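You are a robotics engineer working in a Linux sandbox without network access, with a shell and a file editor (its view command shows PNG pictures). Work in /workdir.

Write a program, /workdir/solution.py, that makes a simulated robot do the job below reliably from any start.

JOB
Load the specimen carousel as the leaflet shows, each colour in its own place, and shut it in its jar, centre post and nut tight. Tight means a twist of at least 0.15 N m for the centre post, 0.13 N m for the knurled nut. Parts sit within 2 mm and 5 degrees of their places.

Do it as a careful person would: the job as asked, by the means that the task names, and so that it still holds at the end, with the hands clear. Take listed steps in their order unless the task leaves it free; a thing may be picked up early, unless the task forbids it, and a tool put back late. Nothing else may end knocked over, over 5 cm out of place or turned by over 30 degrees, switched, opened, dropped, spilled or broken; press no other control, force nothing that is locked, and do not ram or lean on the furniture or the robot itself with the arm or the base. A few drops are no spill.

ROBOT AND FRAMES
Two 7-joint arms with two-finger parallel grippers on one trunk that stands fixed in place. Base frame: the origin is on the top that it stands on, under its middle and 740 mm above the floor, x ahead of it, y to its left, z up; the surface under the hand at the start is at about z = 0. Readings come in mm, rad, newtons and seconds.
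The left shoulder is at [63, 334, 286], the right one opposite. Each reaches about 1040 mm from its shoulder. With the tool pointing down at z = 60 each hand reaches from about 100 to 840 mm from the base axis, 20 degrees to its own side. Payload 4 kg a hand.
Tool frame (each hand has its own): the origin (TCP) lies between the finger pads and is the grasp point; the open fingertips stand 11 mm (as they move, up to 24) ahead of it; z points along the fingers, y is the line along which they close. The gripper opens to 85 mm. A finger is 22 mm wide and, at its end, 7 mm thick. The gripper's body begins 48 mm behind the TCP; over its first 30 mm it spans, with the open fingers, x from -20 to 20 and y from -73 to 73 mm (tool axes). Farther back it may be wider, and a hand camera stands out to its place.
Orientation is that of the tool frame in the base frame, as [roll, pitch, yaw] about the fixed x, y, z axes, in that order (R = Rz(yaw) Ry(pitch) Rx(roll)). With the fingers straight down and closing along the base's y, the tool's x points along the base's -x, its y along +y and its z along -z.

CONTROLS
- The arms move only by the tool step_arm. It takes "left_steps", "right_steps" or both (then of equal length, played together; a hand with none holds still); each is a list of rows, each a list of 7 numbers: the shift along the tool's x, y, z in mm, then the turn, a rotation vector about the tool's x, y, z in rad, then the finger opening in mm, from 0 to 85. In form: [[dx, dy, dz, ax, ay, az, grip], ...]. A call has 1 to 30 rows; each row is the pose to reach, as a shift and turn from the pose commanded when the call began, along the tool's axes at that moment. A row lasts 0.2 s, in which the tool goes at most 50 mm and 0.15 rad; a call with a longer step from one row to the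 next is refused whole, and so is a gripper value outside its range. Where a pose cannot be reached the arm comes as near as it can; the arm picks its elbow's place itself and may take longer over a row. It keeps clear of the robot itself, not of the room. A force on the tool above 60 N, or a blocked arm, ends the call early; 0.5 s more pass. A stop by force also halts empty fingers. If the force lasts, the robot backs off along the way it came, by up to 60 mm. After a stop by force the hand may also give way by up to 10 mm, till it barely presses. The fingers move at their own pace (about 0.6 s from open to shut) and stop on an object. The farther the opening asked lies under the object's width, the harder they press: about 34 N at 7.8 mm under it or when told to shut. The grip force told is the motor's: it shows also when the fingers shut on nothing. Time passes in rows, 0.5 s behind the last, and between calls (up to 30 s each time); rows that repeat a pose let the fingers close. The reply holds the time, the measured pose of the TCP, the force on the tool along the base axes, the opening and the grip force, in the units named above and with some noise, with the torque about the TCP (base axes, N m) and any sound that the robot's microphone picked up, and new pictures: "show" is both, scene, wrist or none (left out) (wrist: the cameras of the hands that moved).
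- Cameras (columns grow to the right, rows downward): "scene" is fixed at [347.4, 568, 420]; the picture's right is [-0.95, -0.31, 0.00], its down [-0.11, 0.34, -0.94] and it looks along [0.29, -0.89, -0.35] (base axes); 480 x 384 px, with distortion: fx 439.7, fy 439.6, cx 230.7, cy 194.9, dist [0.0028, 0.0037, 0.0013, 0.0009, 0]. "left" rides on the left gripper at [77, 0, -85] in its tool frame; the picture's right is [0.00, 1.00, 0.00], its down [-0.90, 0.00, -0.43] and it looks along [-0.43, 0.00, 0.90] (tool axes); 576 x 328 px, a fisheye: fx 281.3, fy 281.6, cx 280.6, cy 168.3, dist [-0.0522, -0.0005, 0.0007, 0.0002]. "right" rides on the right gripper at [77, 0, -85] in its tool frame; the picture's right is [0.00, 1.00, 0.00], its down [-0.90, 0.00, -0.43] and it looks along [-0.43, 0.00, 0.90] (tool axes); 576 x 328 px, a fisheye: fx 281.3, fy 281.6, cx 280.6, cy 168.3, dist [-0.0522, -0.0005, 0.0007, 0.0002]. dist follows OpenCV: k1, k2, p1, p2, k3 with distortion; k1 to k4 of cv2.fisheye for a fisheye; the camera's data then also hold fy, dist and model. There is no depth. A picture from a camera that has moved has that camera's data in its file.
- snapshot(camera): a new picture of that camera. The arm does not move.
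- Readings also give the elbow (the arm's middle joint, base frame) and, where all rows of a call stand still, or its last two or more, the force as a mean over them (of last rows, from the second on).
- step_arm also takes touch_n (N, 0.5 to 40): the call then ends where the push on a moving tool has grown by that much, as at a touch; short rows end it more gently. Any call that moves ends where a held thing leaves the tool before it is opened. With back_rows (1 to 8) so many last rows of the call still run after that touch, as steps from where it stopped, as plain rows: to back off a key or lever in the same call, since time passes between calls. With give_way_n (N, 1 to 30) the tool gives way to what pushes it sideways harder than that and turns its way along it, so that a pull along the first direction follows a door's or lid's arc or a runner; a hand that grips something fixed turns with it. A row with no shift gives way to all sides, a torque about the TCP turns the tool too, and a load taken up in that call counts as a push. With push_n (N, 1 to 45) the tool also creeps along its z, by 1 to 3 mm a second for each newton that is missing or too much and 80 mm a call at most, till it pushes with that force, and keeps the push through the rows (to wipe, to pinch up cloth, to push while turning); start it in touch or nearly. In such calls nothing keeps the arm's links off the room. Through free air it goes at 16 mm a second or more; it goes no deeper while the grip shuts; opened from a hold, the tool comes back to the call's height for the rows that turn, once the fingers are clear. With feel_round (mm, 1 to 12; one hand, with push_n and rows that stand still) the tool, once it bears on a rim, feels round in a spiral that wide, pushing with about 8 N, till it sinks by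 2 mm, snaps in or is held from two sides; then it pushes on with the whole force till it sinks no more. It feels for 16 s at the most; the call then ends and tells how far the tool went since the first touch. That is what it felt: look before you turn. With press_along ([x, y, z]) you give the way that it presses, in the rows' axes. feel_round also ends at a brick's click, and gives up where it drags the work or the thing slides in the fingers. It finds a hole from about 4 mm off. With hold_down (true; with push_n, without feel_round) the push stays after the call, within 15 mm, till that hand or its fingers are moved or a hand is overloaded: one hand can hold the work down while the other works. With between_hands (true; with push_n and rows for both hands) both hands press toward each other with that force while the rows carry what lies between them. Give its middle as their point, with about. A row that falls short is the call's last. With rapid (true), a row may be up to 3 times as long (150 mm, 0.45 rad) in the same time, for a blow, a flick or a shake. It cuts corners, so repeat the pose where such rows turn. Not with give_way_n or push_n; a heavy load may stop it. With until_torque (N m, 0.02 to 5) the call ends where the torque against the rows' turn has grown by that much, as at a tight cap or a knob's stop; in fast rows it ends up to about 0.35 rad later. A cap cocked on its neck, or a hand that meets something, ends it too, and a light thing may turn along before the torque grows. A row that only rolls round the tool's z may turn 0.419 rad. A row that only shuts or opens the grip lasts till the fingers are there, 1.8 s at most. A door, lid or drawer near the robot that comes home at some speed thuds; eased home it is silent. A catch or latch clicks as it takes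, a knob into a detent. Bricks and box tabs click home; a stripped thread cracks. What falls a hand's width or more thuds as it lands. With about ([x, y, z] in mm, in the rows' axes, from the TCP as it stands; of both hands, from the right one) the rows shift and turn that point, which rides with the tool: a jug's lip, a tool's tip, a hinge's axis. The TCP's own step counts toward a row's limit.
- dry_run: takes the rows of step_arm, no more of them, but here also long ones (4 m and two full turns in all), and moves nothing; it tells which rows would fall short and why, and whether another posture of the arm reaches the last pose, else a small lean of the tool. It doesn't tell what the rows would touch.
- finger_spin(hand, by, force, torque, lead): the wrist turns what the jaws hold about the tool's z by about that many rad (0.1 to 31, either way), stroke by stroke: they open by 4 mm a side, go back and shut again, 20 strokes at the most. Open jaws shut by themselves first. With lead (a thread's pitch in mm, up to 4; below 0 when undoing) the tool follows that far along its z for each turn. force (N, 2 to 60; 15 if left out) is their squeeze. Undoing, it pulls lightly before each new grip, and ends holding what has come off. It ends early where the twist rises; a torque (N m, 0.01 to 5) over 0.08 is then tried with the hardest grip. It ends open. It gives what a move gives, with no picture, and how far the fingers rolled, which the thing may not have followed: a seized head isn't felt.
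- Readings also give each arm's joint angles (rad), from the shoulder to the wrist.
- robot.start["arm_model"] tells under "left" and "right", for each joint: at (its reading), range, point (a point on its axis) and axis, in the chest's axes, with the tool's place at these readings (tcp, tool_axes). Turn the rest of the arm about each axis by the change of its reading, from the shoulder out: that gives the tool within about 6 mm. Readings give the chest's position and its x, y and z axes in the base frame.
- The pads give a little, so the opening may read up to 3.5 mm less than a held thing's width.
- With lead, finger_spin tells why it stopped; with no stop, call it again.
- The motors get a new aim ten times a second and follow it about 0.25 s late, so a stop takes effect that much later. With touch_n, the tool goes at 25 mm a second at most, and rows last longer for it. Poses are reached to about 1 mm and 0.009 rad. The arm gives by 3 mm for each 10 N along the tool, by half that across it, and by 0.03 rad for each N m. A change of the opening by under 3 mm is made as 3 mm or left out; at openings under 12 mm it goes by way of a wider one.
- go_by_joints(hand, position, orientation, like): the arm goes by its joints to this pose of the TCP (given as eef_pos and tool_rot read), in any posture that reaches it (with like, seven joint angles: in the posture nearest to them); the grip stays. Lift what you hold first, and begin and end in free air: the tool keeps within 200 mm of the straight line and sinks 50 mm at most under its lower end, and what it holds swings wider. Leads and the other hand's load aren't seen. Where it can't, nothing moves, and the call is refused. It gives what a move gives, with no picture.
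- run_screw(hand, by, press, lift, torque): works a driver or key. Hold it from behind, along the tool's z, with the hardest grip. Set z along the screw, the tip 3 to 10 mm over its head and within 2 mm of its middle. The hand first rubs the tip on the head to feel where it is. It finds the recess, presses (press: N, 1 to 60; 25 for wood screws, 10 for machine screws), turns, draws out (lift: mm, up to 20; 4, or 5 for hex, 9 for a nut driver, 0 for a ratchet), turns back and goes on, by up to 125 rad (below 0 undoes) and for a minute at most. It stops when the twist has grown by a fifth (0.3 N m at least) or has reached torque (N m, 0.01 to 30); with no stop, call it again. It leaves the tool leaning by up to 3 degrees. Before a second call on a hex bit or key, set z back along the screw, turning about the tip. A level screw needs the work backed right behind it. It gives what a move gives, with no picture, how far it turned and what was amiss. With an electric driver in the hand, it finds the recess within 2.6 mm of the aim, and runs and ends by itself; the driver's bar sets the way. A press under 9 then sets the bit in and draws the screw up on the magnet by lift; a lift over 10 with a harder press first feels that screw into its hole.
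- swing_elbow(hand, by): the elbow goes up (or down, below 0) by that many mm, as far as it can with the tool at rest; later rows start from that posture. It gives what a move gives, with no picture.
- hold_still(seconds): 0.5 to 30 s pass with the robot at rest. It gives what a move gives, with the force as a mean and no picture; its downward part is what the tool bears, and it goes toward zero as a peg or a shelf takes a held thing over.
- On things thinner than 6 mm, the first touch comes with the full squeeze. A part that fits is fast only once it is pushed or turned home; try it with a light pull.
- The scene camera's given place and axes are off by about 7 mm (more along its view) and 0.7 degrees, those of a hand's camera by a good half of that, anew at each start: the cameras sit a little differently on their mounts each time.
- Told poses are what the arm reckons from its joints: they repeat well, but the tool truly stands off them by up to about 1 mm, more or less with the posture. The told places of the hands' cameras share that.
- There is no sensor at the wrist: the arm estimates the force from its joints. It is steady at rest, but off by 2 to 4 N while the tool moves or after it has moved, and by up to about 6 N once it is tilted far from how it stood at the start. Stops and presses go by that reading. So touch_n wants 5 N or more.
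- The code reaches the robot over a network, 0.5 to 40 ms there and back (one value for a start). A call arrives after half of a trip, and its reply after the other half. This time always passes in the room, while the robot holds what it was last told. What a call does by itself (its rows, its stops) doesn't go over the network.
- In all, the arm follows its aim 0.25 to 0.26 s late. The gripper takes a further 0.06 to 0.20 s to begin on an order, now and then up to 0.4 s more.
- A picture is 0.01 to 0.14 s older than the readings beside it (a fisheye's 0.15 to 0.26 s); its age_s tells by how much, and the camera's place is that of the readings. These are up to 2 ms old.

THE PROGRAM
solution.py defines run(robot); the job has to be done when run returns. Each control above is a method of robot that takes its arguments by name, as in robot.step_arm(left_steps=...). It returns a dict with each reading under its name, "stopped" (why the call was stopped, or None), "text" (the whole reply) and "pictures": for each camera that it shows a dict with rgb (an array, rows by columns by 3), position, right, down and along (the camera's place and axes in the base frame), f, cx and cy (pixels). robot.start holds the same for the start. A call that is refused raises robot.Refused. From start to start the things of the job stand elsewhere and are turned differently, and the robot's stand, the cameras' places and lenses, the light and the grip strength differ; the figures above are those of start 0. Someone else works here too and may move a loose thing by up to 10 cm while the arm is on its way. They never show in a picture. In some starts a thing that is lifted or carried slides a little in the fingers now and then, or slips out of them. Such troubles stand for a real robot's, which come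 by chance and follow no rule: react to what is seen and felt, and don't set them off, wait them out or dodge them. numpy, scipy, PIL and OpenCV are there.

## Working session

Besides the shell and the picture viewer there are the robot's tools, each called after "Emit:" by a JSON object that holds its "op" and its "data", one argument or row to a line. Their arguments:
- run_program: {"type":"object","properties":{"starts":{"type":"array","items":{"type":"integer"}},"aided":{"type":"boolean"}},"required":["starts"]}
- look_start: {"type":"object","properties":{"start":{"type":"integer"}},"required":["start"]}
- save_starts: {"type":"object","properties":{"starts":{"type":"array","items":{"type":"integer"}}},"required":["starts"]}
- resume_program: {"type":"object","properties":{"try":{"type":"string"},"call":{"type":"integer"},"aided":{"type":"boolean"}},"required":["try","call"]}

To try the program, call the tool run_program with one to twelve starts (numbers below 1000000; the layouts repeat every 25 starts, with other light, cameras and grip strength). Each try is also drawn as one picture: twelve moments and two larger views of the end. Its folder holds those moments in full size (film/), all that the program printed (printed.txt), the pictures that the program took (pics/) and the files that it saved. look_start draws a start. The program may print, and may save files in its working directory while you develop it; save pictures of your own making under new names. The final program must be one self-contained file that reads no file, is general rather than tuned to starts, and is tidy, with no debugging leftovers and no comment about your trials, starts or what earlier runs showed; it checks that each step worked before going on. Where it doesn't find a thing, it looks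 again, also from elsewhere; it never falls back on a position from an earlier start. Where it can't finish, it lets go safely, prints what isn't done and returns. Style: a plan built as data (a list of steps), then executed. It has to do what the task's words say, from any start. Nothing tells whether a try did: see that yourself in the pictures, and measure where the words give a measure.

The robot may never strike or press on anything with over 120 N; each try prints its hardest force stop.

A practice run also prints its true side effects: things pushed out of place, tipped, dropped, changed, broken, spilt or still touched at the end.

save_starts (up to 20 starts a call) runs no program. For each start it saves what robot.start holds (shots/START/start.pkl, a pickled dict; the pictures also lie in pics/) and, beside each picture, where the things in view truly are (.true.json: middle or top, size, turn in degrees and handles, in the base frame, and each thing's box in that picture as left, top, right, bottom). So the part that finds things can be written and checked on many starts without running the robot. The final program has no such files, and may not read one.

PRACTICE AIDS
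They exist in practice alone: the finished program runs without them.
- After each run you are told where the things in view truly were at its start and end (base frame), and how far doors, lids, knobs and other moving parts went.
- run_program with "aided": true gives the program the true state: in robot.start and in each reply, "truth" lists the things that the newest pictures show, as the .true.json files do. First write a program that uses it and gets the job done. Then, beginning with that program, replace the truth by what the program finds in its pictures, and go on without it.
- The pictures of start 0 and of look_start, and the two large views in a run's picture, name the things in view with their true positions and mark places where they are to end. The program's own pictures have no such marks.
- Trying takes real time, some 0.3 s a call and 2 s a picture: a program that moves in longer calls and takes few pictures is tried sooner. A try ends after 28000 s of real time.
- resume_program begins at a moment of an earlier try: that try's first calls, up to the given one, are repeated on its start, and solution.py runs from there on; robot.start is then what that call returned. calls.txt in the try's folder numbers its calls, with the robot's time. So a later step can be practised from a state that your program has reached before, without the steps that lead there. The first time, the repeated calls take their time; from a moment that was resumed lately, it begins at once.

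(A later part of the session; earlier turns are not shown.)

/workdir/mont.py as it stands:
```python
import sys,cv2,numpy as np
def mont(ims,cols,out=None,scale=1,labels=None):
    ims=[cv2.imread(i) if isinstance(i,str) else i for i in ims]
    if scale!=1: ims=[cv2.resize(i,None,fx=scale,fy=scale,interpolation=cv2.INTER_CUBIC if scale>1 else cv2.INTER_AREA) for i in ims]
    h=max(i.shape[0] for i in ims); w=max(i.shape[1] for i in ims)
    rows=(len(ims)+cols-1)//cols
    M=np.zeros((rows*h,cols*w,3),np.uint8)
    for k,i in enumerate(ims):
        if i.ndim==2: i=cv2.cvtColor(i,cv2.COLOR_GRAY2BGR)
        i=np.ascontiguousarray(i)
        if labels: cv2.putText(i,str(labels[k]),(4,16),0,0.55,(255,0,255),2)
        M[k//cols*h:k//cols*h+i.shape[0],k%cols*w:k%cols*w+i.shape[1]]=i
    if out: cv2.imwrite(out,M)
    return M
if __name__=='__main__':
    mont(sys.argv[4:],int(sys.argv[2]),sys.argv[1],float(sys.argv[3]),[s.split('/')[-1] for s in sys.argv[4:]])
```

```bash
cd /workdir; cat src/g_job.py src/h_plan.py; cat dev.py; cat choose.py
```

```text
# ---------------------------------------------------------------- the steps of the job

PARKING = (250, 380, 330)
ELBOW_UP = (0.4, 0.0, 0.0, 1.8, 0.0, 0.9, -0.4)
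ENTRY = {"plate": 35, "post": 11, "mount": 7, "collar": 9, "stub": 8, "lid": 30, "nut": 12}


class Job:
    def __init__(self, robot, parts):
        self.robot, self.bench = robot, Bench(parts)
        self.hand = Hand(robot, self.bench)
        self.arm = self.hand.arm

    @property
    def plate_is_on(self):
        return any(part.kind == "plate" and part.seat is not None for part in self.bench.parts)

    def park_idle_hand(self):
        idle = Arm(self.robot, "left")
        if not idle.move(np.r_[PARKING, idle.stance[3:]]):
            raise Trouble("the left hand didn't get out of the way")

    def survey(self):
        """Find the base, calibrate the camera on it, and find every part."""
        hand, bench = self.hand, self.bench
        self.arm.move(raised(self.arm.stance, 400 - self.arm.stance[2]))
        self.arm.go_by_joints(hand.lookout(SURVEY[0]), ELBOW_UP)
        views = [hand.go(between(self.arm.stance, hand.lookout(spot), 40), OPEN) for spot in SURVEY]
        centre, clarity = find_seal(views, np.mean(SURVEY, axis=0), 350)
        log("seal", centre, clarity)  # dev
        if clarity < 0.3:
            centre = self.search_base(np.mean(SURVEY, axis=0))[0]
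        hand.camera.grey = bench_colour(views, centre)
        close = [hand.travel(np.r_[centre[:2], 100, heading, 0]) for heading in (-1.4, 0, 1.4)]
        views = [View(hand.camera, view.rgb, view.tool, view.opening) for view in views]
        centre, share = calibrate(views + close, centre)
        log("calibrated", centre, share, hand.camera.mount[:3, 3], hand.camera.grey)  # dev
        if share < 0.5:
            raise Trouble("the base's red ring doesn't show clearly")
        bench.put_base(pose_of(centre, turn(key_pin_bearing(close, centre)[0] * UP)))
        for kind in ("plate", "lid", "mount", "collar", "nut", "post", "stub"):
            bench.spot([part for part in bench.parts if part.kind == kind], views, np.mean(SURVEY, axis=0), 450,
                       [RACK_TOP if kind == "stub" else 0])
        for part in bench.parts:
            if part.pose is None:
                hand.search(part)

    def search_base(self, near):
        for view in self.hand.look_round(near):
            centre, clarity = find_seal([view], view.eye[:3, 3], 250)
            if clarity > 0.3:
                return centre, view
        raise Trouble("the base is nowhere to be seen")

    def measure_carousel(self, view):
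        """Measure where the base stands, with the plate if that is on it; tell whether it is there."""
        hand, bench = self.hand, self.bench
        occluders = [(part.shape, part.pose) for part in bench.parts if part.seat is not None and part.kind != "lid"]
        if hand.held and hand.held.kind != "lid":
            occluders.append((hand.held.shape, view.tool @ hand.hold))

        def tracer(pose, reach):
            traces = seal_traces([view], pose, reach, occluders)
            if self.plate_is_on:
                traces += plate_traces([view], pose, reach, [o for o in occluders if o[0] != SHAPES["plate"]], PLATE_SEAT)
            return traces

        pose, share = settle(tracer, bench.base.pose, (3, 3, 0.5, 0, 0, 0.03 * self.plate_is_on), (6, 3, 1.5),
                             expected=bench.base.pose - pose_of(bench.base.pose[2, 3] * UP) + np.eye(4))
        log("carousel", pose[:3, 3], "%.1f" % np.degrees(yaw_of(pose)), "shift", (pose - bench.base.pose)[:3, 3], "share %.2f" % share)  # dev
        if share > 0.5:
            bench.put_base(pose)
        return share > 0.5

    def find_carousel_again(self):
        hand, bench = self.hand, self.bench
        if hand.held and hand.held.kind in ("plate", "lid"):
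            hand.set_aside()
        centre, view = self.search_base(bench.base.pose[:3, 3])
        bench.put_base(pose_of(centre, bench.base.pose[:3, :3]))
        view = hand.travel(hand.lookout(centre + 260 * UP))
        bearing = key_hole_bearing([view], centre + PLATE_SEAT * UP) if self.plate_is_on else key_pin_bearing([view], centre)
        bench.put_base(pose_of(centre, turn(bearing[0] * UP)))
        if not self.measure_carousel(view):
            raise Trouble("the carousel can't be made out")

    def goal_for(self, seat, heading):
        """The stance at which the held part sits in its seat."""
        pose = self.bench.base.pose @ seat
        if self.hand.held.kind == "plate":
            bearing = self.arm.bearing(pose[:3, 3])
            turned = yaw_of(tool_pose(self.hand.release_stance(pose[:3, 3], bearing)) @ self.hand.hold)
            heading = bearing + wrapped(yaw_of(pose) - turned)
        return self.hand.release_stance(pose[:3, 3], heading)

    def bring(self, part, seat):
        """Take the part and hold it over its seat; return the stance at which it would sit there."""
        hand, bench = self.hand, self.bench
        for _ in range(4):
            if hand.held is None:
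                hand.take(part, yaw_of(bench.base.pose) if part.kind == "plate" else None)
            if abs(hand.hold_tilt) > (0.35 if part.kind in ("lid", "plate") else 0.03):
                hand.set_aside()
                continue
            heading = hand.choose_release([(bench.base.pose @ seat)[:3, 3]], [0])[1]
            hover = raised(self.goal_for(seat, heading), ENTRY[part.kind] + 12)
            if part.kind == "plate":
                hover = displaced(hover, polar(-20, hover[3]))      # so that the red ring shows beside it
            view = hand.travel(*slack_taken_up(hover))
            hand.check_hold(view)
            if self.measure_carousel(view):
                return self.goal_for(seat, heading)
            self.find_carousel_again()
        raise Trouble(f"the {part.name} couldn't be brought over its place")

    def leave(self, part, seat):
        """Let go of the part and see that it sits in its seat."""
        view = self.hand.let_go(self.bench.base.pose @ seat)
        part.seat = seat
        if not (self.measure_carousel(view) and self.hand.measure(part, view, 3)
                and np.linalg.norm((part.pose - self.bench.base.pose @ seat)[:3, 3]) < 2):
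            log("CHECK FAILED", part.name); part.pose = self.bench.base.pose @ seat; return  # dev
            part.lose()
            raise Trouble(f"the {part.name} doesn't sit in its place")

    def fit(self, part, seat):
        """Put the part into its seat on the carousel."""
        if not self.hand.insert(self.bring(part, seat), ENTRY[part.kind], 2.5):
            raise Trouble(f"the {part.name} didn't go in")
        self.leave(part, seat)

    def screw_on(self, part, seat, pitch, torque):
        """Set the part on its thread and turn it till it is tight."""
        if not self.hand.insert(self.bring(part, seat), ENTRY[part.kind], 7.5):
            raise Trouble(f"the {part.name} didn't go onto its thread")
        for _ in range(4):
            self.arm.note(self.robot.finger_spin(hand="right", by=18, force=15, torque=torque, lead=pitch))
            log("spun", repr(self.arm.stopped))  # dev
            if "stopped" in self.arm.reply["text"]:
                break
        self.arm.grip = self.arm.width
        DEV.twist_test(self)  # dev
        self.leave(part, seat)

    def recover(self):
        """Get clear after a step went wrong."""
        self.arm.move(self.arm.within_reach(raised(self.arm.stance, 40)), stride=15)

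    def withdraw(self):
        if self.hand.held:
            self.hand.set_aside()
        self.hand.travel(self.hand.lookout(self.bench.base.pose[:3, 3] + 330 * UP), grip=OPEN)


# ---------------------------------------------------------------- the plan

# The leaflet's places, in degrees from the key pin, anticlockwise as seen from above, in its order.
MOUNTS = {"black": 60, "red": 300, "green": 180}
STUBS = {"yellow": 36, "black": 72, "orange": 108, "blue": 144, "white": 180,
         "red": 216, "teal": 252, "pink": 288, "green": 324, "purple": 0}
ATTEMPTS = 5


@dataclass
class Step:
    title: str
    action: callable
    arguments: tuple = ()


def seat_at(height, radius=0, degrees=0):
    return pose_of(polar(radius, np.radians(degrees), height))


def make_plan():
    def fitting(name, kind, paint, seat):
        return Step(f"put the {name} in its place", Job.fit, (Part(name, kind, paint), seat))

    def screwing(name, kind, paint, seat, pitch, torque):
        return Step(f"screw the {name} tight", Job.screw_on, (Part(name, kind, paint), seat, pitch, torque))

    return [
        Step("move the left hand aside", Job.park_idle_hand),
        Step("find the parts", Job.survey),
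        fitting("plate", "plate", "white", seat_at(PLATE_SEAT)),
        screwing("centre post", "post", "brass", seat_at(44), 1.25, 0.24),
        *(fitting(f"{paint} mount", "mount", paint, seat_at(24, 34, degrees)) for paint, degrees in MOUNTS.items()),
        *(fitting(f"{paint} mount's collar", "collar", "copper", seat_at(34, 34, degrees)) for paint, degrees in MOUNTS.items()),
        *(fitting(f"{paint} stub", "stub", paint, seat_at(PLATE_TOP, 66, degrees)) for paint, degrees in STUBS.items()),
        fitting("lid", "lid", "white", seat_at(16)),
        screwing("knurled nut", "nut", "black", seat_at(82), 1.0, 0.21),
    ]


def carry_out(job, step):
    """Try the step till it works; tell whether it did."""
    for _ in range(ATTEMPTS):
        log("=== STEP", step.title)  # dev
        try:
            step.action(job, *step.arguments)
            return True
        except (Trouble, job.robot.Refused) as trouble:
            print(f"{step.title}: {trouble}")
            log("TROUBLE", trouble)  # dev
            job.recover()
    return False


def run(robot):
    robot = DEV.begin(robot)  # dev
    plan = make_plan()
    job = Job(robot, [step.arguments[0] for step in plan if step.arguments])
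    plan = DEV.choose(job, plan)  # dev
    while plan and carry_out(job, plan[0]):
        plan.pop(0)
    try:
        job.withdraw()
    except (Trouble, robot.Refused) as trouble:
        print(f"withdraw the hand: {trouble}")
    print("Not done: " + "; ".join(step.title for step in plan) if plan else "The carousel is loaded and shut in its jar.")
    DEV.end()  # dev


# ---- development harness
import pickle, time
np.set_printoptions(precision=2, suppress=True, linewidth=220)
class Dev:
    def __init__(s): s.n = 0; s.texts = []; s.meta = {}; s.job = None; s.file = None; s.t0 = time.time()
    def begin(s, robot):
        s.robot = robot; s.start = robot.start; s.Refused = robot.Refused; s.file = open("log.txt", "w")
        s.layout = int(np.linalg.norm(np.array(LAYOUTS) - robot.start["right_eef_pos"], axis=1).argmin())
        return s
    def __getattr__(s, name):
        def call(**kw):
            s.n += 1
            r = getattr(s.robot, name)(**kw)
            rest = " ".join(l for l in r["text"].split("\n") if not l.startswith(("left_", "right_", "time", "chest", "right joints", "left joints")))
            s.texts.append(rest)
            if "right_eef_pos" in r:
                o = {k: v for k, v in kw.items() if not k.endswith("steps") and k not in ("hand", "like", "position", "orientation", "press_along")}
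                log("  #%d %s[%d] %s t=%.1f p=%s rot=%s F=%s Tz=%.2f w=%.1f/%.0f q=%s %s" % (s.n, name[:4], len(kw.get("right_steps", ())), o, r["time"], r["right_eef_pos"], np.round(r["right_tool_rot"], 3).tolist(), r["right_contact_force"], r["right_ft_torque"][2], r["right_width"], r["right_grasp_force"], np.round(r["right_joint angles"], 1), rest[:260]))
                if s.job:
                    j = s.job; h = j.hand
                    s.meta[s.n] = dict(pos=r["right_eef_pos"], rot=r["right_tool_rot"], width=r["right_width"], mount=h.camera.mount, grey=h.camera.grey, held=h.held and h.held.name, hold=None if h.hold is None else h.hold.copy(), base=j.bench.base.pose, rack=list(j.bench.rack), free_top=list(j.bench.free_top), grip=h.arm.grip,
                                       parts={p.name: (p.kind, p.paint, None if p.pose is None else p.pose.copy(), p.seat) for p in j.bench.parts})
                    if s.n % 5 == 0: s.end()
            return r
        return call
    def end(s): pickle.dump(s.meta, open("meta.pkl", "wb"))
    def twist_test(s, job):
        arm = job.arm; w = arm.width
        def tz(n=6): return np.mean([s.robot.hold_still(seconds=0.5)["right_ft_torque"][2] for _ in range(n)])
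        if VARIANT != "twist": return
        st = arm.stance
        if arm.roll < -2.3: arm.move(st + [0, 0, 0, 1.0, 0]); st = arm.stance
        t0 = tz(); arm.jaws(0); t1 = tz(); out = []
        for a in (0.03, 0.1, 0.3):
            arm.move(st - [0, 0, 0, a, 0]); out.append((a, round(float(st[3] - arm.stance_of(arm.pose)[3]), 3), round(tz(), 3)))
        arm.jaws(w); log("twist open %.3f shut %.3f" % (t0, t1), out, "open %.3f" % tz())
    def choose(s, job, plan):
        s.job = job
        return choose(s, job, plan)
DEV = Dev()
def log(*a):
    if DEV.file: print("[%d]" % (time.time() - DEV.t0), *a, file=DEV.file, flush=True)
VARIANT = 0
def truth_of(job):
    return [(t["name"], t["centre"], t.get("turn", t.get("yaw")), t.get("tilt")) for t in job.arm.reply.get("truth", {}).get("right", job.arm.reply.get("truth", [])) ] if False else job.arm.reply.get("truth")
def drop_test(job, part, seat):
    hand, arm = job.hand, job.arm; rng = np.random.default_rng(DEV.n + 1000 * DEV.layout)
    try: hand.take(part)
    except Trouble as t:
        log("skip", part.name, t); job.recover(); return
    goal = raised(hand.release_stance((job.bench.base.pose @ seat)[:3, 3], arm.stance[3]), ENTRY[part.kind] + 16)
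    lift, *corners = hand.route(goal, arm.width)
    st = [arm.within_reach(x) for x in along(arm.stance, [lift], 20) + along(lift, [*corners, goal], 40)]
    k = int(rng.integers(2, min(9, len(st) - 1) if rng.random() < .7 else len(st) - 1)); st = st[:k + 3]; inv = np.linalg.inv(arm.aim); rows = []
    for i, x in enumerate(st):
        d = inv @ tool_pose(x); rows.append([*d[:3, 3].tolist(), *Rotation.from_matrix(d[:3, :3]).as_rotvec().tolist(), 0.0 if i < k else part.shape.width + 6.0])
    arm.note(job.robot.step_arm(right_steps=rows), tool_pose(st[-1])); arm.grip = rows[-1][6]; arm.true_up()
    hand.held = None; at = st[k][:3]; part.pose = None
    log("DROP", part.name, "row", k, "at", st[k][:3])
    for dy in (-60, 60):
        hand.travel(hand.lookout(np.r_[at[0], at[1] + dy, 230]), grip=OPEN)
    DEV.meta[DEV.n]["drop"] = (part.name, at); DEV.meta[DEV.n]["truth"] = truth_of(job)
    DROPS.append((part, at))
DROPS = []
def look_all(job):
    hand, arm = job.hand, job.arm
    for x, y in ((600, -350), (550, -200), (500, -50), (750, -300)):
        hand.travel(hand.lookout(np.r_[x, y, 260]), grip=OPEN); DEV.meta[DEV.n]["truth"] = truth_of(job)
    for part, at in DROPS:
        for h, t in ((0.3, 0),):
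            hand.travel(arm.within_reach(np.r_[at[:2], 110, h, t]), grip=part.shape.width + 12); DEV.meta[DEV.n]["truth"] = truth_of(job)
def sweep(job, spot, offsets):
    arm = job.arm; b = arm.bearing(spot)
    for off in offsets:
        log("SWEEP", spot, off)
        arm.move(np.r_[spot[:2], 140, b + off, 0], grip=30); arm.true_up()
        for t in (0, 0.96, -0.55, 0):
            st = np.r_[spot, b + off, t]
            arm.move(st); log("  tilt", t, "err", arm.pose[:3, 3] - st[:3], np.degrees(Rotation.from_matrix(arm.pose[:3, :3] @ tool_pose(st)[:3, :3].T).magnitude()).round(1), "elbow", arm.reply["right_elbow"]); arm.true_up()
        arm.move(np.r_[spot[:2], 140, b + off, 0]); arm.true_up()
        if abs(arm.reply["right_joint angles"][4]) > 1.6 or arm.reply["right_joint angles"][5] < 0:
            arm.move(raised(arm.stance, 150)); arm.go_by_joints(np.r_[450, -200, 330, 0, 0], ELBOW_UP)
def choose(s, job, plan):
    global VARIANT
    of = lambda *kinds: [st for st in plan if not st.arguments or st.arguments[0].kind in kinds]
    drops = lambda *kinds: [Step("drop", drop_test, st.arguments[:2]) for st in plan if st.arguments and st.arguments[0].kind in kinds] + [Step("look", look_all)]
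    if s.layout in (13, 14, 15): return of("plate") + drops("stub")
    if s.layout in (16, 17): return of("plate") + drops("mount", "collar", "nut", "post")
    if s.layout == 18: return of("plate") + [Step("sweep", lambda job: sweep(job, np.array([370., -140, 50]), (0.8, 1.3, -0.8, -1.3, 1.9, 0.4)))]
    if s.layout == 19: return of("plate") + [Step("sweep", lambda job: sweep(job, np.array([580., -190, 80]), (0, 0.3, -0.3, 0.6, -0.6, 1.0)))]
    VARIANT = "twist"
    return of("plate", "post")
```

```bash
cd /workdir; cat src_011/c_find.py | sed -n 40,140p; cat mock.py
```

```text
    """The colours at those of the points, given in the part's frame, that the part doesn't hide."""
    found = [np.zeros((0, 3))]
    for view in views:
        shows = ~hidden(shape.drums, points, moved(np.linalg.inv(pose), view.eye[:3, 3]))
        if shows.any():
            found.append(view.colours(moved(pose, points[shows])))
    return np.concatenate(found)


def coat(views, shape, pose):
    """The colours of the part's face and of the wall below it."""
    inner, outer, height = shape.face
    depth = height - next(bottom for _, bottom, top in shape.drums if top == height)
    face = [circle(radius, height, 3)[0] for radius in np.linspace(inner + 1, outer - 1, 3)]
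    wall = [circle(outer, height - share * depth, 3)[0] for share in (0.2, 0.4, 0.6)]
    return colours_at(views, shape, pose, np.concatenate(face + wall))


def ground_match(views, shape, pose):
    """How much the surface round a standing part looks like one that it may stand on."""
    around = colours_at(views, shape, pose, circle(shape.radius + 6, 0, 2)[0])
    if len(around) < 8:
        return 0
    return paint_match(np.tile(np.median(around, axis=0), (8, 1)), "bench" if pose[2, 3] < 5 else "grey")


def circle_map(view, xs, ys, radius, height):
    """For each spot of a level plane, how much of a circle about it runs along edges, and how much is in sight."""
    image, valid = view.level(xs, ys, height)
    image = cv2.GaussianBlur(image, (0, 0), 0.8)
    slope = cv2.Sobel(image, -1, 0, 1, scale=1 / 8) + 1j * cv2.Sobel(image, -1, 1, 0, scale=1 / 8)
    lie = (slope ** 2).sum(2) / ((np.abs(slope) ** 2).sum(2) + 0.015 ** 2) * valid
    weights, angles = ring_kernel(radius)
    return (convolved(lie.real, weights * np.cos(2 * angles)) + convolved(lie.imag, weights * np.sin(2 * angles)),
            convolved(valid, weights))


def candidates(views, shape, centre, span):
    """Spots within span of centre, and on its level, at which the circles of the shape's top show."""
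    reach = int(span + shape.face[1] + 4)
    xs, ys = (np.arange(-reach, reach + 1) + c for c in centre[:2])
    rings = [(shape.face[1], shape.face[2]), *shape.marks]
    maps = [circle_map(view, xs, ys, radius, centre[2] + height) for view in views for radius, height in rings]
    score = sum(m[0] for m in maps) / (sum(m[1] for m in maps) + 0.2 * len(rings))
    peaks = np.argwhere((score == maximum_filter(score, 9)) & (score > 0.2))
    spots = [np.array([xs[i], ys[j], centre[2]]) for i, j in sorted(peaks, key=lambda ij: -score[tuple(ij)])]
    return [spot for spot in spots if np.abs(spot - centre).max() <= span][:200]


def sightings(views, shape, paint, spots):
    """The poses at these spots that suit a standing part of this shape and paint, with their merit, the best first."""
    found = []
    for spot in spots:
        pose = pose_of(spot)
        match = paint_match(coat(views, shape, pose), paint)
        if match > 0.3 and ground_match(views, shape, pose) > 0.3 and len(found) < 12:
            pose, share = fit_standing(views, shape, pose, 2)
            found.append((share * paint_match(coat(views, shape, pose), paint) * ground_match(views, shape, pose), pose))
    return sorted(found, key=lambda sighting: -sighting[0])
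import sys,pickle,json,importlib.util,os,time,cv2,numpy as np
os.makedirs('/tmp/mock',exist_ok=True)
spec=importlib.util.spec_from_file_location('solution','/workdir/solution.py'); S=importlib.util.module_from_spec(spec); sys.modules['solution']=S; spec.loader.exec_module(S)
from scipy.spatial.transform import Rotation as Rot
COL=dict(yellow=(220,190,40),orange=(215,110,35),red=(200,50,45),pink=(215,140,160),purple=(130,60,160),blue=(55,70,170),teal=(50,175,170),green=(60,150,62),white=(215,212,210),black=(40,40,40),brass=(170,135,50),copper=(200,120,65))
def truth(s):
    T={}
    for c in ['scene','left','right']:
        for t in json.load(open(f'/workdir/shots/{s%25}/pics/000_{c}.true.json'))['things']: T[tuple(t['centre'])]=t
    return list(T.values())
class Thing:
    def __init__(s,kind,paint,pose): s.kind,s.paint,s.pose=kind,paint,pose; s.shape=S.SHAPES[kind]
class Mock:
    class Refused(Exception): pass
    def __init__(s,seed,events=()):
        s.rng=np.random.default_rng(seed); s.start=pickle.load(open(f'/workdir/shots/{seed%25}/start.pkl','rb')); s.events=dict(events); s.n=0; s.t=0; s.lifts=0
        s.tool={k:S.pose_of(s.start[k+'_eef_pos'],Rot.from_euler('xyz',s.start[k+'_tool_rot']).as_matrix()) for k in('left','right')}; s.w=85; s.held=None; s.turns=0
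        s.cam=S.Camera(s.start['pictures']['right'],s.tool['right']); s.cam.mount=s.cam.mount@S.shifted(np.eye(4),s.rng.normal(size=6)*[2,2,2,.004,.004,.004])
        v,u=np.mgrid[:328,:576]; d=(np.dstack([u,v])-s.cam.middle)/s.cam.focal; r=np.linalg.norm(d,axis=2); th=r.copy()
        for _ in range(6): th=r/np.polyval(s.cam.bend,th**2)
        s.rays=np.dstack([d/r[...,None]*np.sin(th)[...,None],np.cos(th)]).astype(np.float32)
        T=truth(seed); g=lambda n:[t for t in T if t['name']==n]; at=lambda t,z=0,y=0:S.pose_of([*t[:2],z],S.turn(y*S.UP))
        s.things=[Thing('base','black',at(g('jar base')[0]['centre'],0,.8)),Thing('plate','white',at(g('carousel plate')[0]['centre'],0,1.4))]
        s.things+=[Thing('mount',p,at(t['centre'])) for p,t in zip(S.MOUNTS,g('small mount'))]+[Thing('collar','copper',at(t['centre'])) for t in g('grounding collar')]
        st=[np.array(t['centre']) for t in g('pin stub')]
        while len(st)<10:
            c=st[s.rng.integers(len(st))]+S.polar(48,s.rng.uniform(0,7))
            if min(np.linalg.norm(c-o) for o in st)>47: st.append(c)
        s.things+=[Thing('stub',p,at(c,12)) for p,c in zip(S.STUBS,st)]+[Thing('rack','black',at(c)) for c in st]
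        for kind,p,c in(('lid','white',(750,-570)),('post','brass',(730,-280)),('nut','black',(650,-200))):
            for k in range(999):
                q=np.array(c)+s.rng.normal(size=2)*k/3
                if all(np.linalg.norm(q-o.pose[:2,3])>o.shape.radius+S.SHAPES[kind].radius+20 for o in s.things): break
            s.things.append(Thing(kind,p,at(q)))
    def find(s,kind,paint=None): return next(t for t in s.things if t.kind==kind and paint in(None,t.paint))
    def render(s):
        eye=s.tool['right']@s.cam.mount; D=s.rays@eye[:3,:3].T.astype(np.float32); o=eye[:3,3]
        depth=np.where(D[...,2]<-1e-3,-o[2]/np.minimum(D[...,2],-1e-3),1e5); im=np.full((328,576,3),140,np.float32); inv=np.linalg.inv(eye)
        for t in sorted(s.things,key=lambda t:t.kind=='lid'):
            px=s.cam.pixels(S.moved(inv@t.pose,S.part_points(t.shape))); lo=np.maximum(px.min(0).astype(int)-3,0); hi=px.max(0).astype(int)+4
            if (hi<=0).any(): continue
            sl=np.s_[lo[1]:hi[1],lo[0]:hi[0]]; d=D[sl]@t.pose[:3,:3]; e=S.moved(np.linalg.inv(t.pose),o)
            if not d.size: continue
            for k,(R,z0,z1) in enumerate(t.shape.drums):
                a=(d[...,:2]**2).sum(2)+1e-12; b=d[...,:2]@e[:2]; disc=b*b-a*(e[:2]@e[:2]-R*R); q=np.sqrt(np.maximum(disc,0)); ta,tb=(z0-e[2])/d[...,2],(z1-e[2])/d[...,2]
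                tin=np.maximum((-b-q)/a,np.minimum(ta,tb)); hit=(disc>0)&(tin<np.minimum((-b+q)/a,np.maximum(ta,tb)))&(tin>0)&(tin<depth[sl]+.01)
                P=e+tin[...,None]*d; top=P[...,2]>z1-.01; r=np.hypot(P[...,0],P[...,1]); c=np.tile(np.float32(COL[t.paint]),d.shape[:2]+(1,))
                if t.kind=='rack': c[:]=90
                if (t.kind,k) in(('stub',0),('stub',2),('post',1),('base',2)): c[:]=185
                if t.kind=='base': c[top&(abs(np.linalg.norm((P+d/d[...,2:])[...,:2],axis=2)-87.5)<1.3)]=(200,70,40)
                if t.kind=='mount': c[top&(r<4.6)]=200
                if t.kind=='collar': c[top&(r<10.4)]=80
                if t.kind in('plate','lid') and k: c[top&(r<t.shape.marks[0][0])]=30
                if t.kind=='plate':
                    kk=np.hypot(P[...,0]-42,P[...,1]); c[top&(kk<6.8)]=(200,50,40); c[top&(kk<4.8)]=215; c[top&(kk<3.5)]=30
                    for h in S.polar(66,np.radians(np.arange(0,360,36))): c[top&(np.linalg.norm(P[...,:2]-h[:2],axis=2)<2)]=30
                c[~top]*=.65
                if (t.kind,k)==('lid',0): c=im[sl]*np.where(top[...,None],(.8,.9,.88),(.62,.75,.73))
                im[sl][hit]=c[hit]; depth[sl][hit]=tin[hit]
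            if t.kind=='base' and s.find('plate').pose[2,3]<5:
                for z in range(20,32): cv2.circle(im,tuple(int(v*16) for v in s.cam.pixels(S.moved(inv@t.pose,[42,0,z]))),int(16*3*281/np.linalg.norm(e-[42,0,25])),(190,40,40),-1,8,4)
        im[s.cam.clear_of_fingers(s.w)==0]=20
        im=np.clip(cv2.GaussianBlur(im,(0,0),.8)+s.rng.normal(size=im.shape)*2,0,255).astype(np.uint8); cv2.imwrite('/tmp/mock/%03d.jpg'%s.n,im[...,::-1]); return im
    def floor(s,t):
        "height of t's origin when it rests where it is"
        xy=t.pose[:2,3]; b=s.find('base').pose; rel=S.moved(np.linalg.inv(b),t.pose[:3,3]); r=np.hypot(*rel[:2]); pl=s.find('plate')
        if t.pose[2,2]<.95: return -min(S.moved(S.pose_of([0,0,0],t.pose[:3,:3]),S.part_points(t.shape))[:,2])+(30 if r<80 else 0)
        for st in S.make_plan():
            if st.arguments and st.arguments[0].kind==t.kind and np.linalg.norm(st.arguments[1][:2,3]-rel[:2])<3:
                return st.arguments[1][2,3]+(max(0,4.8-s.turns*1.15) if t.kind in('post','nut') else 0)
        lv=12 if any(o.kind=='rack' and np.linalg.norm(o.pose[:2,3]-xy)<30 for o in s.things) else 0 if r>95 else 30 if pl.pose[2,3]>5 and pl is not t else 15
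        return lv+(8 if t.kind=='stub' and not any(o.kind=='rack' and np.linalg.norm(o.pose[:2,3]-xy)<2 for o in s.things) else 0)
    def reply(s,stopped=None,show=None,text=''):
        s.n+=1; r=dict(s.start); r.update(stopped=stopped,text=text+(stopped or ''),time=s.t,pictures={})
        for k,p in s.tool.items():
            r[k+'_eef_pos']=list(p[:3,3].round(1).tolist()); r[k+'_tool_rot']=list(Rot.from_matrix(p[:3,:3]).as_euler('xyz'))
        p=s.tool['right']; r['right_width']=s.w; r['right_joint angles']=[0]*6+[S.wrapped(np.arctan2(p[0,1],-p[1,1])-np.arctan2(p[1,3]+334,p[0,3]-62))]
        if show: r['pictures']={'right':dict(rgb=s.render())}
        if s.n in s.events: s.events[s.n](s)
        return r
    def jaw(s,g):
        T=s.tool['right']
        if s.held and g>s.w: s.held.pose[2,3]=s.floor(s.held); s.held=None
        if not s.held and g<s.w:
            for t in s.things[::-1]:
                c=S.moved(np.linalg.inv(T)@t.pose,[0,0,t.shape.tips+3])
                if t.shape.width and abs(c[0])<12 and abs(c[1])<s.w/2-t.shape.width/2+.5 and 5<c[2]<26 and g<t.shape.width:
                    t.pose[:3,3]-=T[:3,1]*c[1]; s.held=t; s.hold=np.linalg.inv(T)@t.pose; s.w=t.shape.width-.4; s.lifts+=1; s.since=0; s.turns*=t.pose[2,3]>30; break
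        if not s.held: s.w=g
    def step_arm(s,left_steps=None,right_steps=None,show=None,touch_n=None,**kw):
        side,rows=('left',left_steps) if left_steps else('right',right_steps); T0=s.tool[side]; assert 1<=len(rows)<=30; prev=np.zeros(7); s.t+=.5
        for r in np.array(rows):
            da=(Rot.from_rotvec(r[3:6])*Rot.from_rotvec(prev[3:6]).inv()).as_rotvec(); roll=np.linalg.norm(da[:2])<1e-3 and np.linalg.norm((r-prev)[:3])<1e-3
            if np.linalg.norm((r-prev)[:3])>50 or np.linalg.norm(da)>(.419 if roll else .15): raise s.Refused('step too long %s'%(r-prev))
            prev=r; s.t+=.2; before=s.tool[side]; s.tool[side]=T0@S.pose_of(r[:3],S.turn(r[3:6]))
            if side=='left': continue
            if s.held:
                s.held.pose=s.tool[side]@s.hold; under=s.floor(s.held)-s.held.pose[2,3]; s.since+=1
                if s.held.kind in('post','nut') and under>-1.5 and roll:
                    s.turns+=da[2]/6.283
                    if s.turns>4.1 and 'until_torque' in kw: return s.reply('torque grown',show)
                if under>.5 and touch_n:
                    s.tool[side][2,3]+=under; s.held.pose[2,3]+=under; return s.reply("the commanded pose now lies on the row's line",show)
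                f=s.events.get(('lift',s.lifts))
                if f and s.since==6:
                    t=s.held; f(s,t)
                    if not s.held: s.w=0; return s.reply('the held thing left the tool',show)
            s.jaw(r[6]); pts=S.moved(s.tool[side],S.hand_points(round(s.w)))
            if s.held: pts2=S.moved(s.held.pose,S.part_points(s.held.shape))
            for t in s.things:
                if t is not s.held and np.linalg.norm((t.pose-s.tool[side])[:3,3])<220:
                    if S.gap_to(t.shape,t.pose,pts)<-.5: print('MOCK hand hits',t.kind,t.paint,'call',s.n+1)
                    if s.held and np.linalg.norm((before-s.tool[side])[:2,3])>6 and S.gap_to(t.shape,t.pose,pts2)<-.5 and s.held.kind!='lid': print('MOCK',s.held.kind,'hits',t.kind,'call',s.n+1)
        return s.reply(None,show)
    def hold_still(s,seconds): return s.reply()
    def go_by_joints(s,hand,position,orientation,like): s.tool[hand]=S.pose_of(position,Rot.from_euler('xyz',orientation).as_matrix()); return s.reply()
    def finger_spin(s,hand,by,force,torque,lead):
        s.jaw(0); t=s.held; z=t.pose[2,3]; s.turns+=by/6.283; s.jaw(s.w+8); s.tool[hand][2,3]+=t.pose[2,3]-z; s.t+=4*by
        return s.reply('it turns too hard' if s.turns>4.1 else None,text='fingers rolled: %.1f strokes: 3 '%by)
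    def report(s):
        b=np.linalg.inv(s.find('base').pose); print('calls',s.n,'time %.0f'%s.t)
        for st in S.make_plan():
            if st.arguments:
                p,seat=st.arguments[:2]; e=min(np.linalg.norm((b@t.pose-seat)[:3,3]) for t in s.things if (t.kind,t.paint)==(p.kind,p.paint)); print('%s %.1f'%(p.name,e),end='; ')
        print()
if __name__=='__main__':
    os.chdir('/tmp/mock'); m=Mock(int(sys.argv[1])); t0=time.time(); S.run(m); m.report(); print('real %.0f'%(time.time()-t0))
```

```bash
cd /workdir; cat t8.py | head -60; cat tlib.py; grep -h "fing\[" runs/011_start220/log.txt | cut -c1-420 | head -8; grep -h "CHECK FAILED" runs/011_*/log.txt | sort | uniq -c | head -20
```

```text
from tlib import *
import sys
def level_at(things,spot,margin):
    return max([0]+[pose[2,3]+top for shape,pose in things for r,_,top in shape.drums if shape.radial(moved(np.linalg.inv(pose),spot))<r+margin])
def rack_of(R):
    m=R.meta[min(k for k in R.meta if R.meta[k]['rack'])]; H=np.array([h[:2,3] for h in m['rack']]); c=H.mean(0); vt=np.linalg.svd(H-c)[2]
    return pose_of([*c,0],turn(np.arctan2(vt[0,1],vt[0,0])*UP))
if __name__=='__main__':
  out={}
  for s in map(int,sys.argv[1:]):
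    R=Run(f'012_start{s}'); fallen=[]; ims=[]; rack=rack_of(R)
    for n in [n for n in R.pics if 'drop' in R.meta[n]]:
        m=R.meta[n]; name,at=m['drop']; kind,paint,_,_=m['parts'][name]; sh=SHAPES[kind]; V=[R.view(n-1),R.view(n)]
        things=[(SHAPES['base'],m['base']),(SHAPES['rack'],rack)]+[(SHAPES[k],p) for k,_,p,_ in m['parts'].values() if p is not None]+fallen
        t0=time.time(); C=[]
        for L in (0,12,30):
            for sc,spot in candidates(V,[(0.85*sh.radius,min(sh.radius,sh.top)*.8)],np.r_[at[:2],L],170,2.0):
                if level_at(things,spot,-3)-2<L<level_at(things,spot,3)+2 and abs(level_at(things,spot,-3)-L)<2 or abs(level_at(things,spot,3)-L)<2: C.append((sc,spot))
        C=best_first(C)[:12]; F=[]
        for k,(sc,spot) in enumerate(C):
            f=best_first(fallen_sightings(V,sh,paint,spot,4)); F.append((f[0][0],k,sc,f))
        F=best_first(F); q,k,sc,f=F[0]; p=f[0][1]
        print(s,name,'rank',k,'%.2f'%sc,spot_under(sh,p).round(),' | '.join('%d:%.2f(%.2f %.2f)'%(np.degrees(np.arccos(np.clip(x[1][2,2],-1,1))),x[0],x[2],x[3]) for x in f[:4]),' next',[(round(float(x[0]),2),x[1],spot_under(sh,x[3][0][1]).round().tolist()) for x in F[1:2]],'%.0fs'%(time.time()-t0),flush=True)
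        fallen.append((Shape(((sh.radius+2,0,15),),(),(0,0,0)),pose_of(spot_under(sh,p)))); out[s,n]=p
        ims+=[draw(v,[(sh,p)],4,(None,None,24)) for v in V]
    sheet(ims,6,f'v/f{s}.png')
    pickle.dump(out,open(f'/tmp/fallen{s}.pkl','wb'))
import glob,json,pickle,sys,time,cv2,numpy as np
np.set_printoptions(precision=2,suppress=True,linewidth=200)
for f in sorted(glob.glob('/workdir/src/[a-y]_*.py')): exec(compile(open(f).read(),f,'exec'))
from mont import mont
def log(*a): print(*a)
NOM=pose_of([77,0,-85],np.array([[0,1,0],[-0.9026,0,-0.4305],[-0.4305,0,0.9026]]).T)
def pic(png):
    j=json.load(open(png[:-4]+'.json')); j['rgb']=cv2.imread(png)[...,::-1].copy(); return j
def toolof(j):
    return pose_of(j['position'],Rotation.from_matrix(np.column_stack([j[n] for n in('right','down','along')])).as_matrix())@np.linalg.inv(NOM)
def loadrun(d,openings):
    J=[pic(f) for f in sorted(glob.glob(d+'/pics/*_right.png'))[1:]]
    cam=Camera(J[0],toolof(J[0])); return cam,[View(cam,j['rgb'],toolof(j),w) for j,w in zip(J,openings)]
def truth(s):
    T={}
    for c in ['scene','left','right']:
        for t in json.load(open(f'/workdir/shots/{s%25}/pics/000_{c}.true.json'))['things']: T[tuple(t['centre'])]=t
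    return list(T.values())
def draw(view,items,scale=3,box=None,mask=False,gain=1):
    im=np.clip(view.image[...,::-1]*140*gain,0,255).astype(np.uint8)
    if mask: im[cv2.morphologyEx(view.clear,cv2.MORPH_GRADIENT,np.ones((2,2)))>0]=(0,255,0)
    P=[view.project(moved(p,outline_from(view,s,p)[0])) for s,p in items]
    if box is None: x0=y0=0
    else:
        c=P[0].mean(0) if box[0] is None else box[:2]; h=box[2]; x0,y0=int(c[0]-h),int(c[1]-h)
        im=cv2.warpAffine(im,np.float32([[1,0,-x0],[0,1,-y0]]),(2*h,2*h))
    im=cv2.resize(im,None,fx=scale,fy=scale,interpolation=cv2.INTER_CUBIC)
    for p in P:
        for u,v in p: cv2.circle(im,(int((u-x0+.5)*scale),int((v-y0+.5)*scale)),1 if scale>4 else 0,(255,0,255) if scale<5 else (255,255,0),-1)
    return im
def dataset(s):
    cam,V=loadrun(f'runs/009_start{s}',[85]*3+[44]*3+[85]*6+[30])
    b,sc=find_seal(V[:2],(560,-350),200); cam.grey=bench_colour(V[:2],b)
    for v in V: v.__dict__.pop('image',None)
    m0=cam.mount; b,ok=calibrate(V[:2]+V[6:9],b)
    for v in V: v.__dict__.pop('clear',None)
    return cam,V,b,sc,ok,np.linalg.inv(m0)@cam.mount
class Run:
    def __init__(s,d):
        s.d=d if '/' in d else '/workdir/runs/'+d; s.meta=pickle.load(open(s.d+'/meta.pkl','rb')); s.j0=pic(s.d+'/pics/000_right.png')
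        import re; s.pics=[int(n) for n in re.findall(r"#(\d+) [^\n]*'show'",open(s.d+'/log.txt').read())]
        F=sorted(glob.glob(s.d+'/pics/*_right.png'),key=lambda f:int(f.split('/')[-1].split('_')[0]))[1:]; s.file=dict(zip(s.pics,F)); s.pics=[n for n in s.pics if n in s.meta]
    def view(s,n):
        m=s.meta[n]; last=s.meta[max(s.meta)]; cam=Camera(s.j0,toolof(s.j0)); cam.mount,cam.grey=last['mount'],last['grey']
        return View(cam,cv2.imread(s.file[n])[...,::-1].copy(),pose_of(m['pos'],Rotation.from_euler('xyz',m['rot']).as_matrix()),m['width'])
    def held(s,n):
        m=s.meta[n]; return (SHAPES[m['parts'][m['held']][0]],s.view(n).tool@m['hold']) if m['held'] else None
    def show(s,n,scale=1,box=None,over=True):
        h=s.held(n); im=draw(s.view(n),[h] if h and over else [],scale,box); cv2.putText(im,s.d[-3:]+' #%d'%n,(4,14),0,.5,(255,0,255),1); return im
def sheet(ims,cols,out='v/m1.png'):
    ims=ims+[0*ims[0]]*(-len(ims)%cols); cv2.imwrite('/workdir/'+out,np.vstack([np.hstack(ims[i:i+cols]) for i in range(0,len(ims),cols)]))
[618]   #29 fing[0] {'by': 18, 'force': 15, 'torque': 0.24, 'lead': 1.25} t=153.8 p=[571.3, -375.4, 77.1] rot=[3.133, 0.0, 2.705] F=[-0.5, 0.4, -1.4] Tz=-0.05 w=29.7/0 q=[ 0.4  0.9  0.8  1.6 -0.7  1.  -2.9] fingers rolled: 16.057 strokes: 6
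[920]   #30 fing[0] {'by': 18, 'force': 15, 'torque': 0.24, 'lead': 1.25} t=214.6 p=[571.0, -375.1, 75.8] rot=[-3.137, 0.016, -1.677] F=[1.3, 0.7, -2.2] Tz=-0.08 w=29.7/0 q=[ 0.1  0.8  0.4  1.6 -0.4  0.9 -1.3] fingers rolled: 8.744 strokes: 6 stopped: the twist at the wrist rose to the torque asked for
[4321]   #200 fing[0] {'by': 18, 'force': 15, 'torque': 0.21, 'lead': 1.0} t=675.5 p=[571.1, -375.3, 115.5] rot=[-3.14, 0.01, 2.7] F=[-0.5, 1.1, -0.1] Tz=-0.06 w=47.5/0 q=[ 0.4  0.8  0.9  1.6 -0.7  1.1 -2.9] fingers rolled: 16.057 strokes: 6
[5016]   #201 fing[0] {'by': 18, 'force': 15, 'torque': 0.21, 'lead': 1.0} t=735.1 p=[571.2, -375.6, 113.4] rot=[-3.14, -0.002, 2.7] F=[-1.3, 0.8, -1.3] Tz=0.15 w=47.5/0 q=[ 0.4  0.8  0.9  1.6 -0.7  1.1 -2.9] fingers rolled: 12.566 strokes: 5
[5586]   #202 fing[0] {'by': 18, 'force': 15, 'torque': 0.21, 'lead': 1.0} t=788.9 p=[571.7, -375.5, 112.2] rot=[3.135, 0.002, -2.519] F=[0.4, 1.7, -1.3] Tz=-0.02 w=47.5/0 q=[ 0.3  0.7  0.6  1.6 -0.5  1.  -2. ] fingers rolled: 8.744 strokes: 5 stopped: the twist at the wrist rose to the torque asked for
      1 [2660] CHECK FAILED teal stub
      1 [2805] CHECK FAILED pink stub
      1 [789] CHECK FAILED white stub
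```

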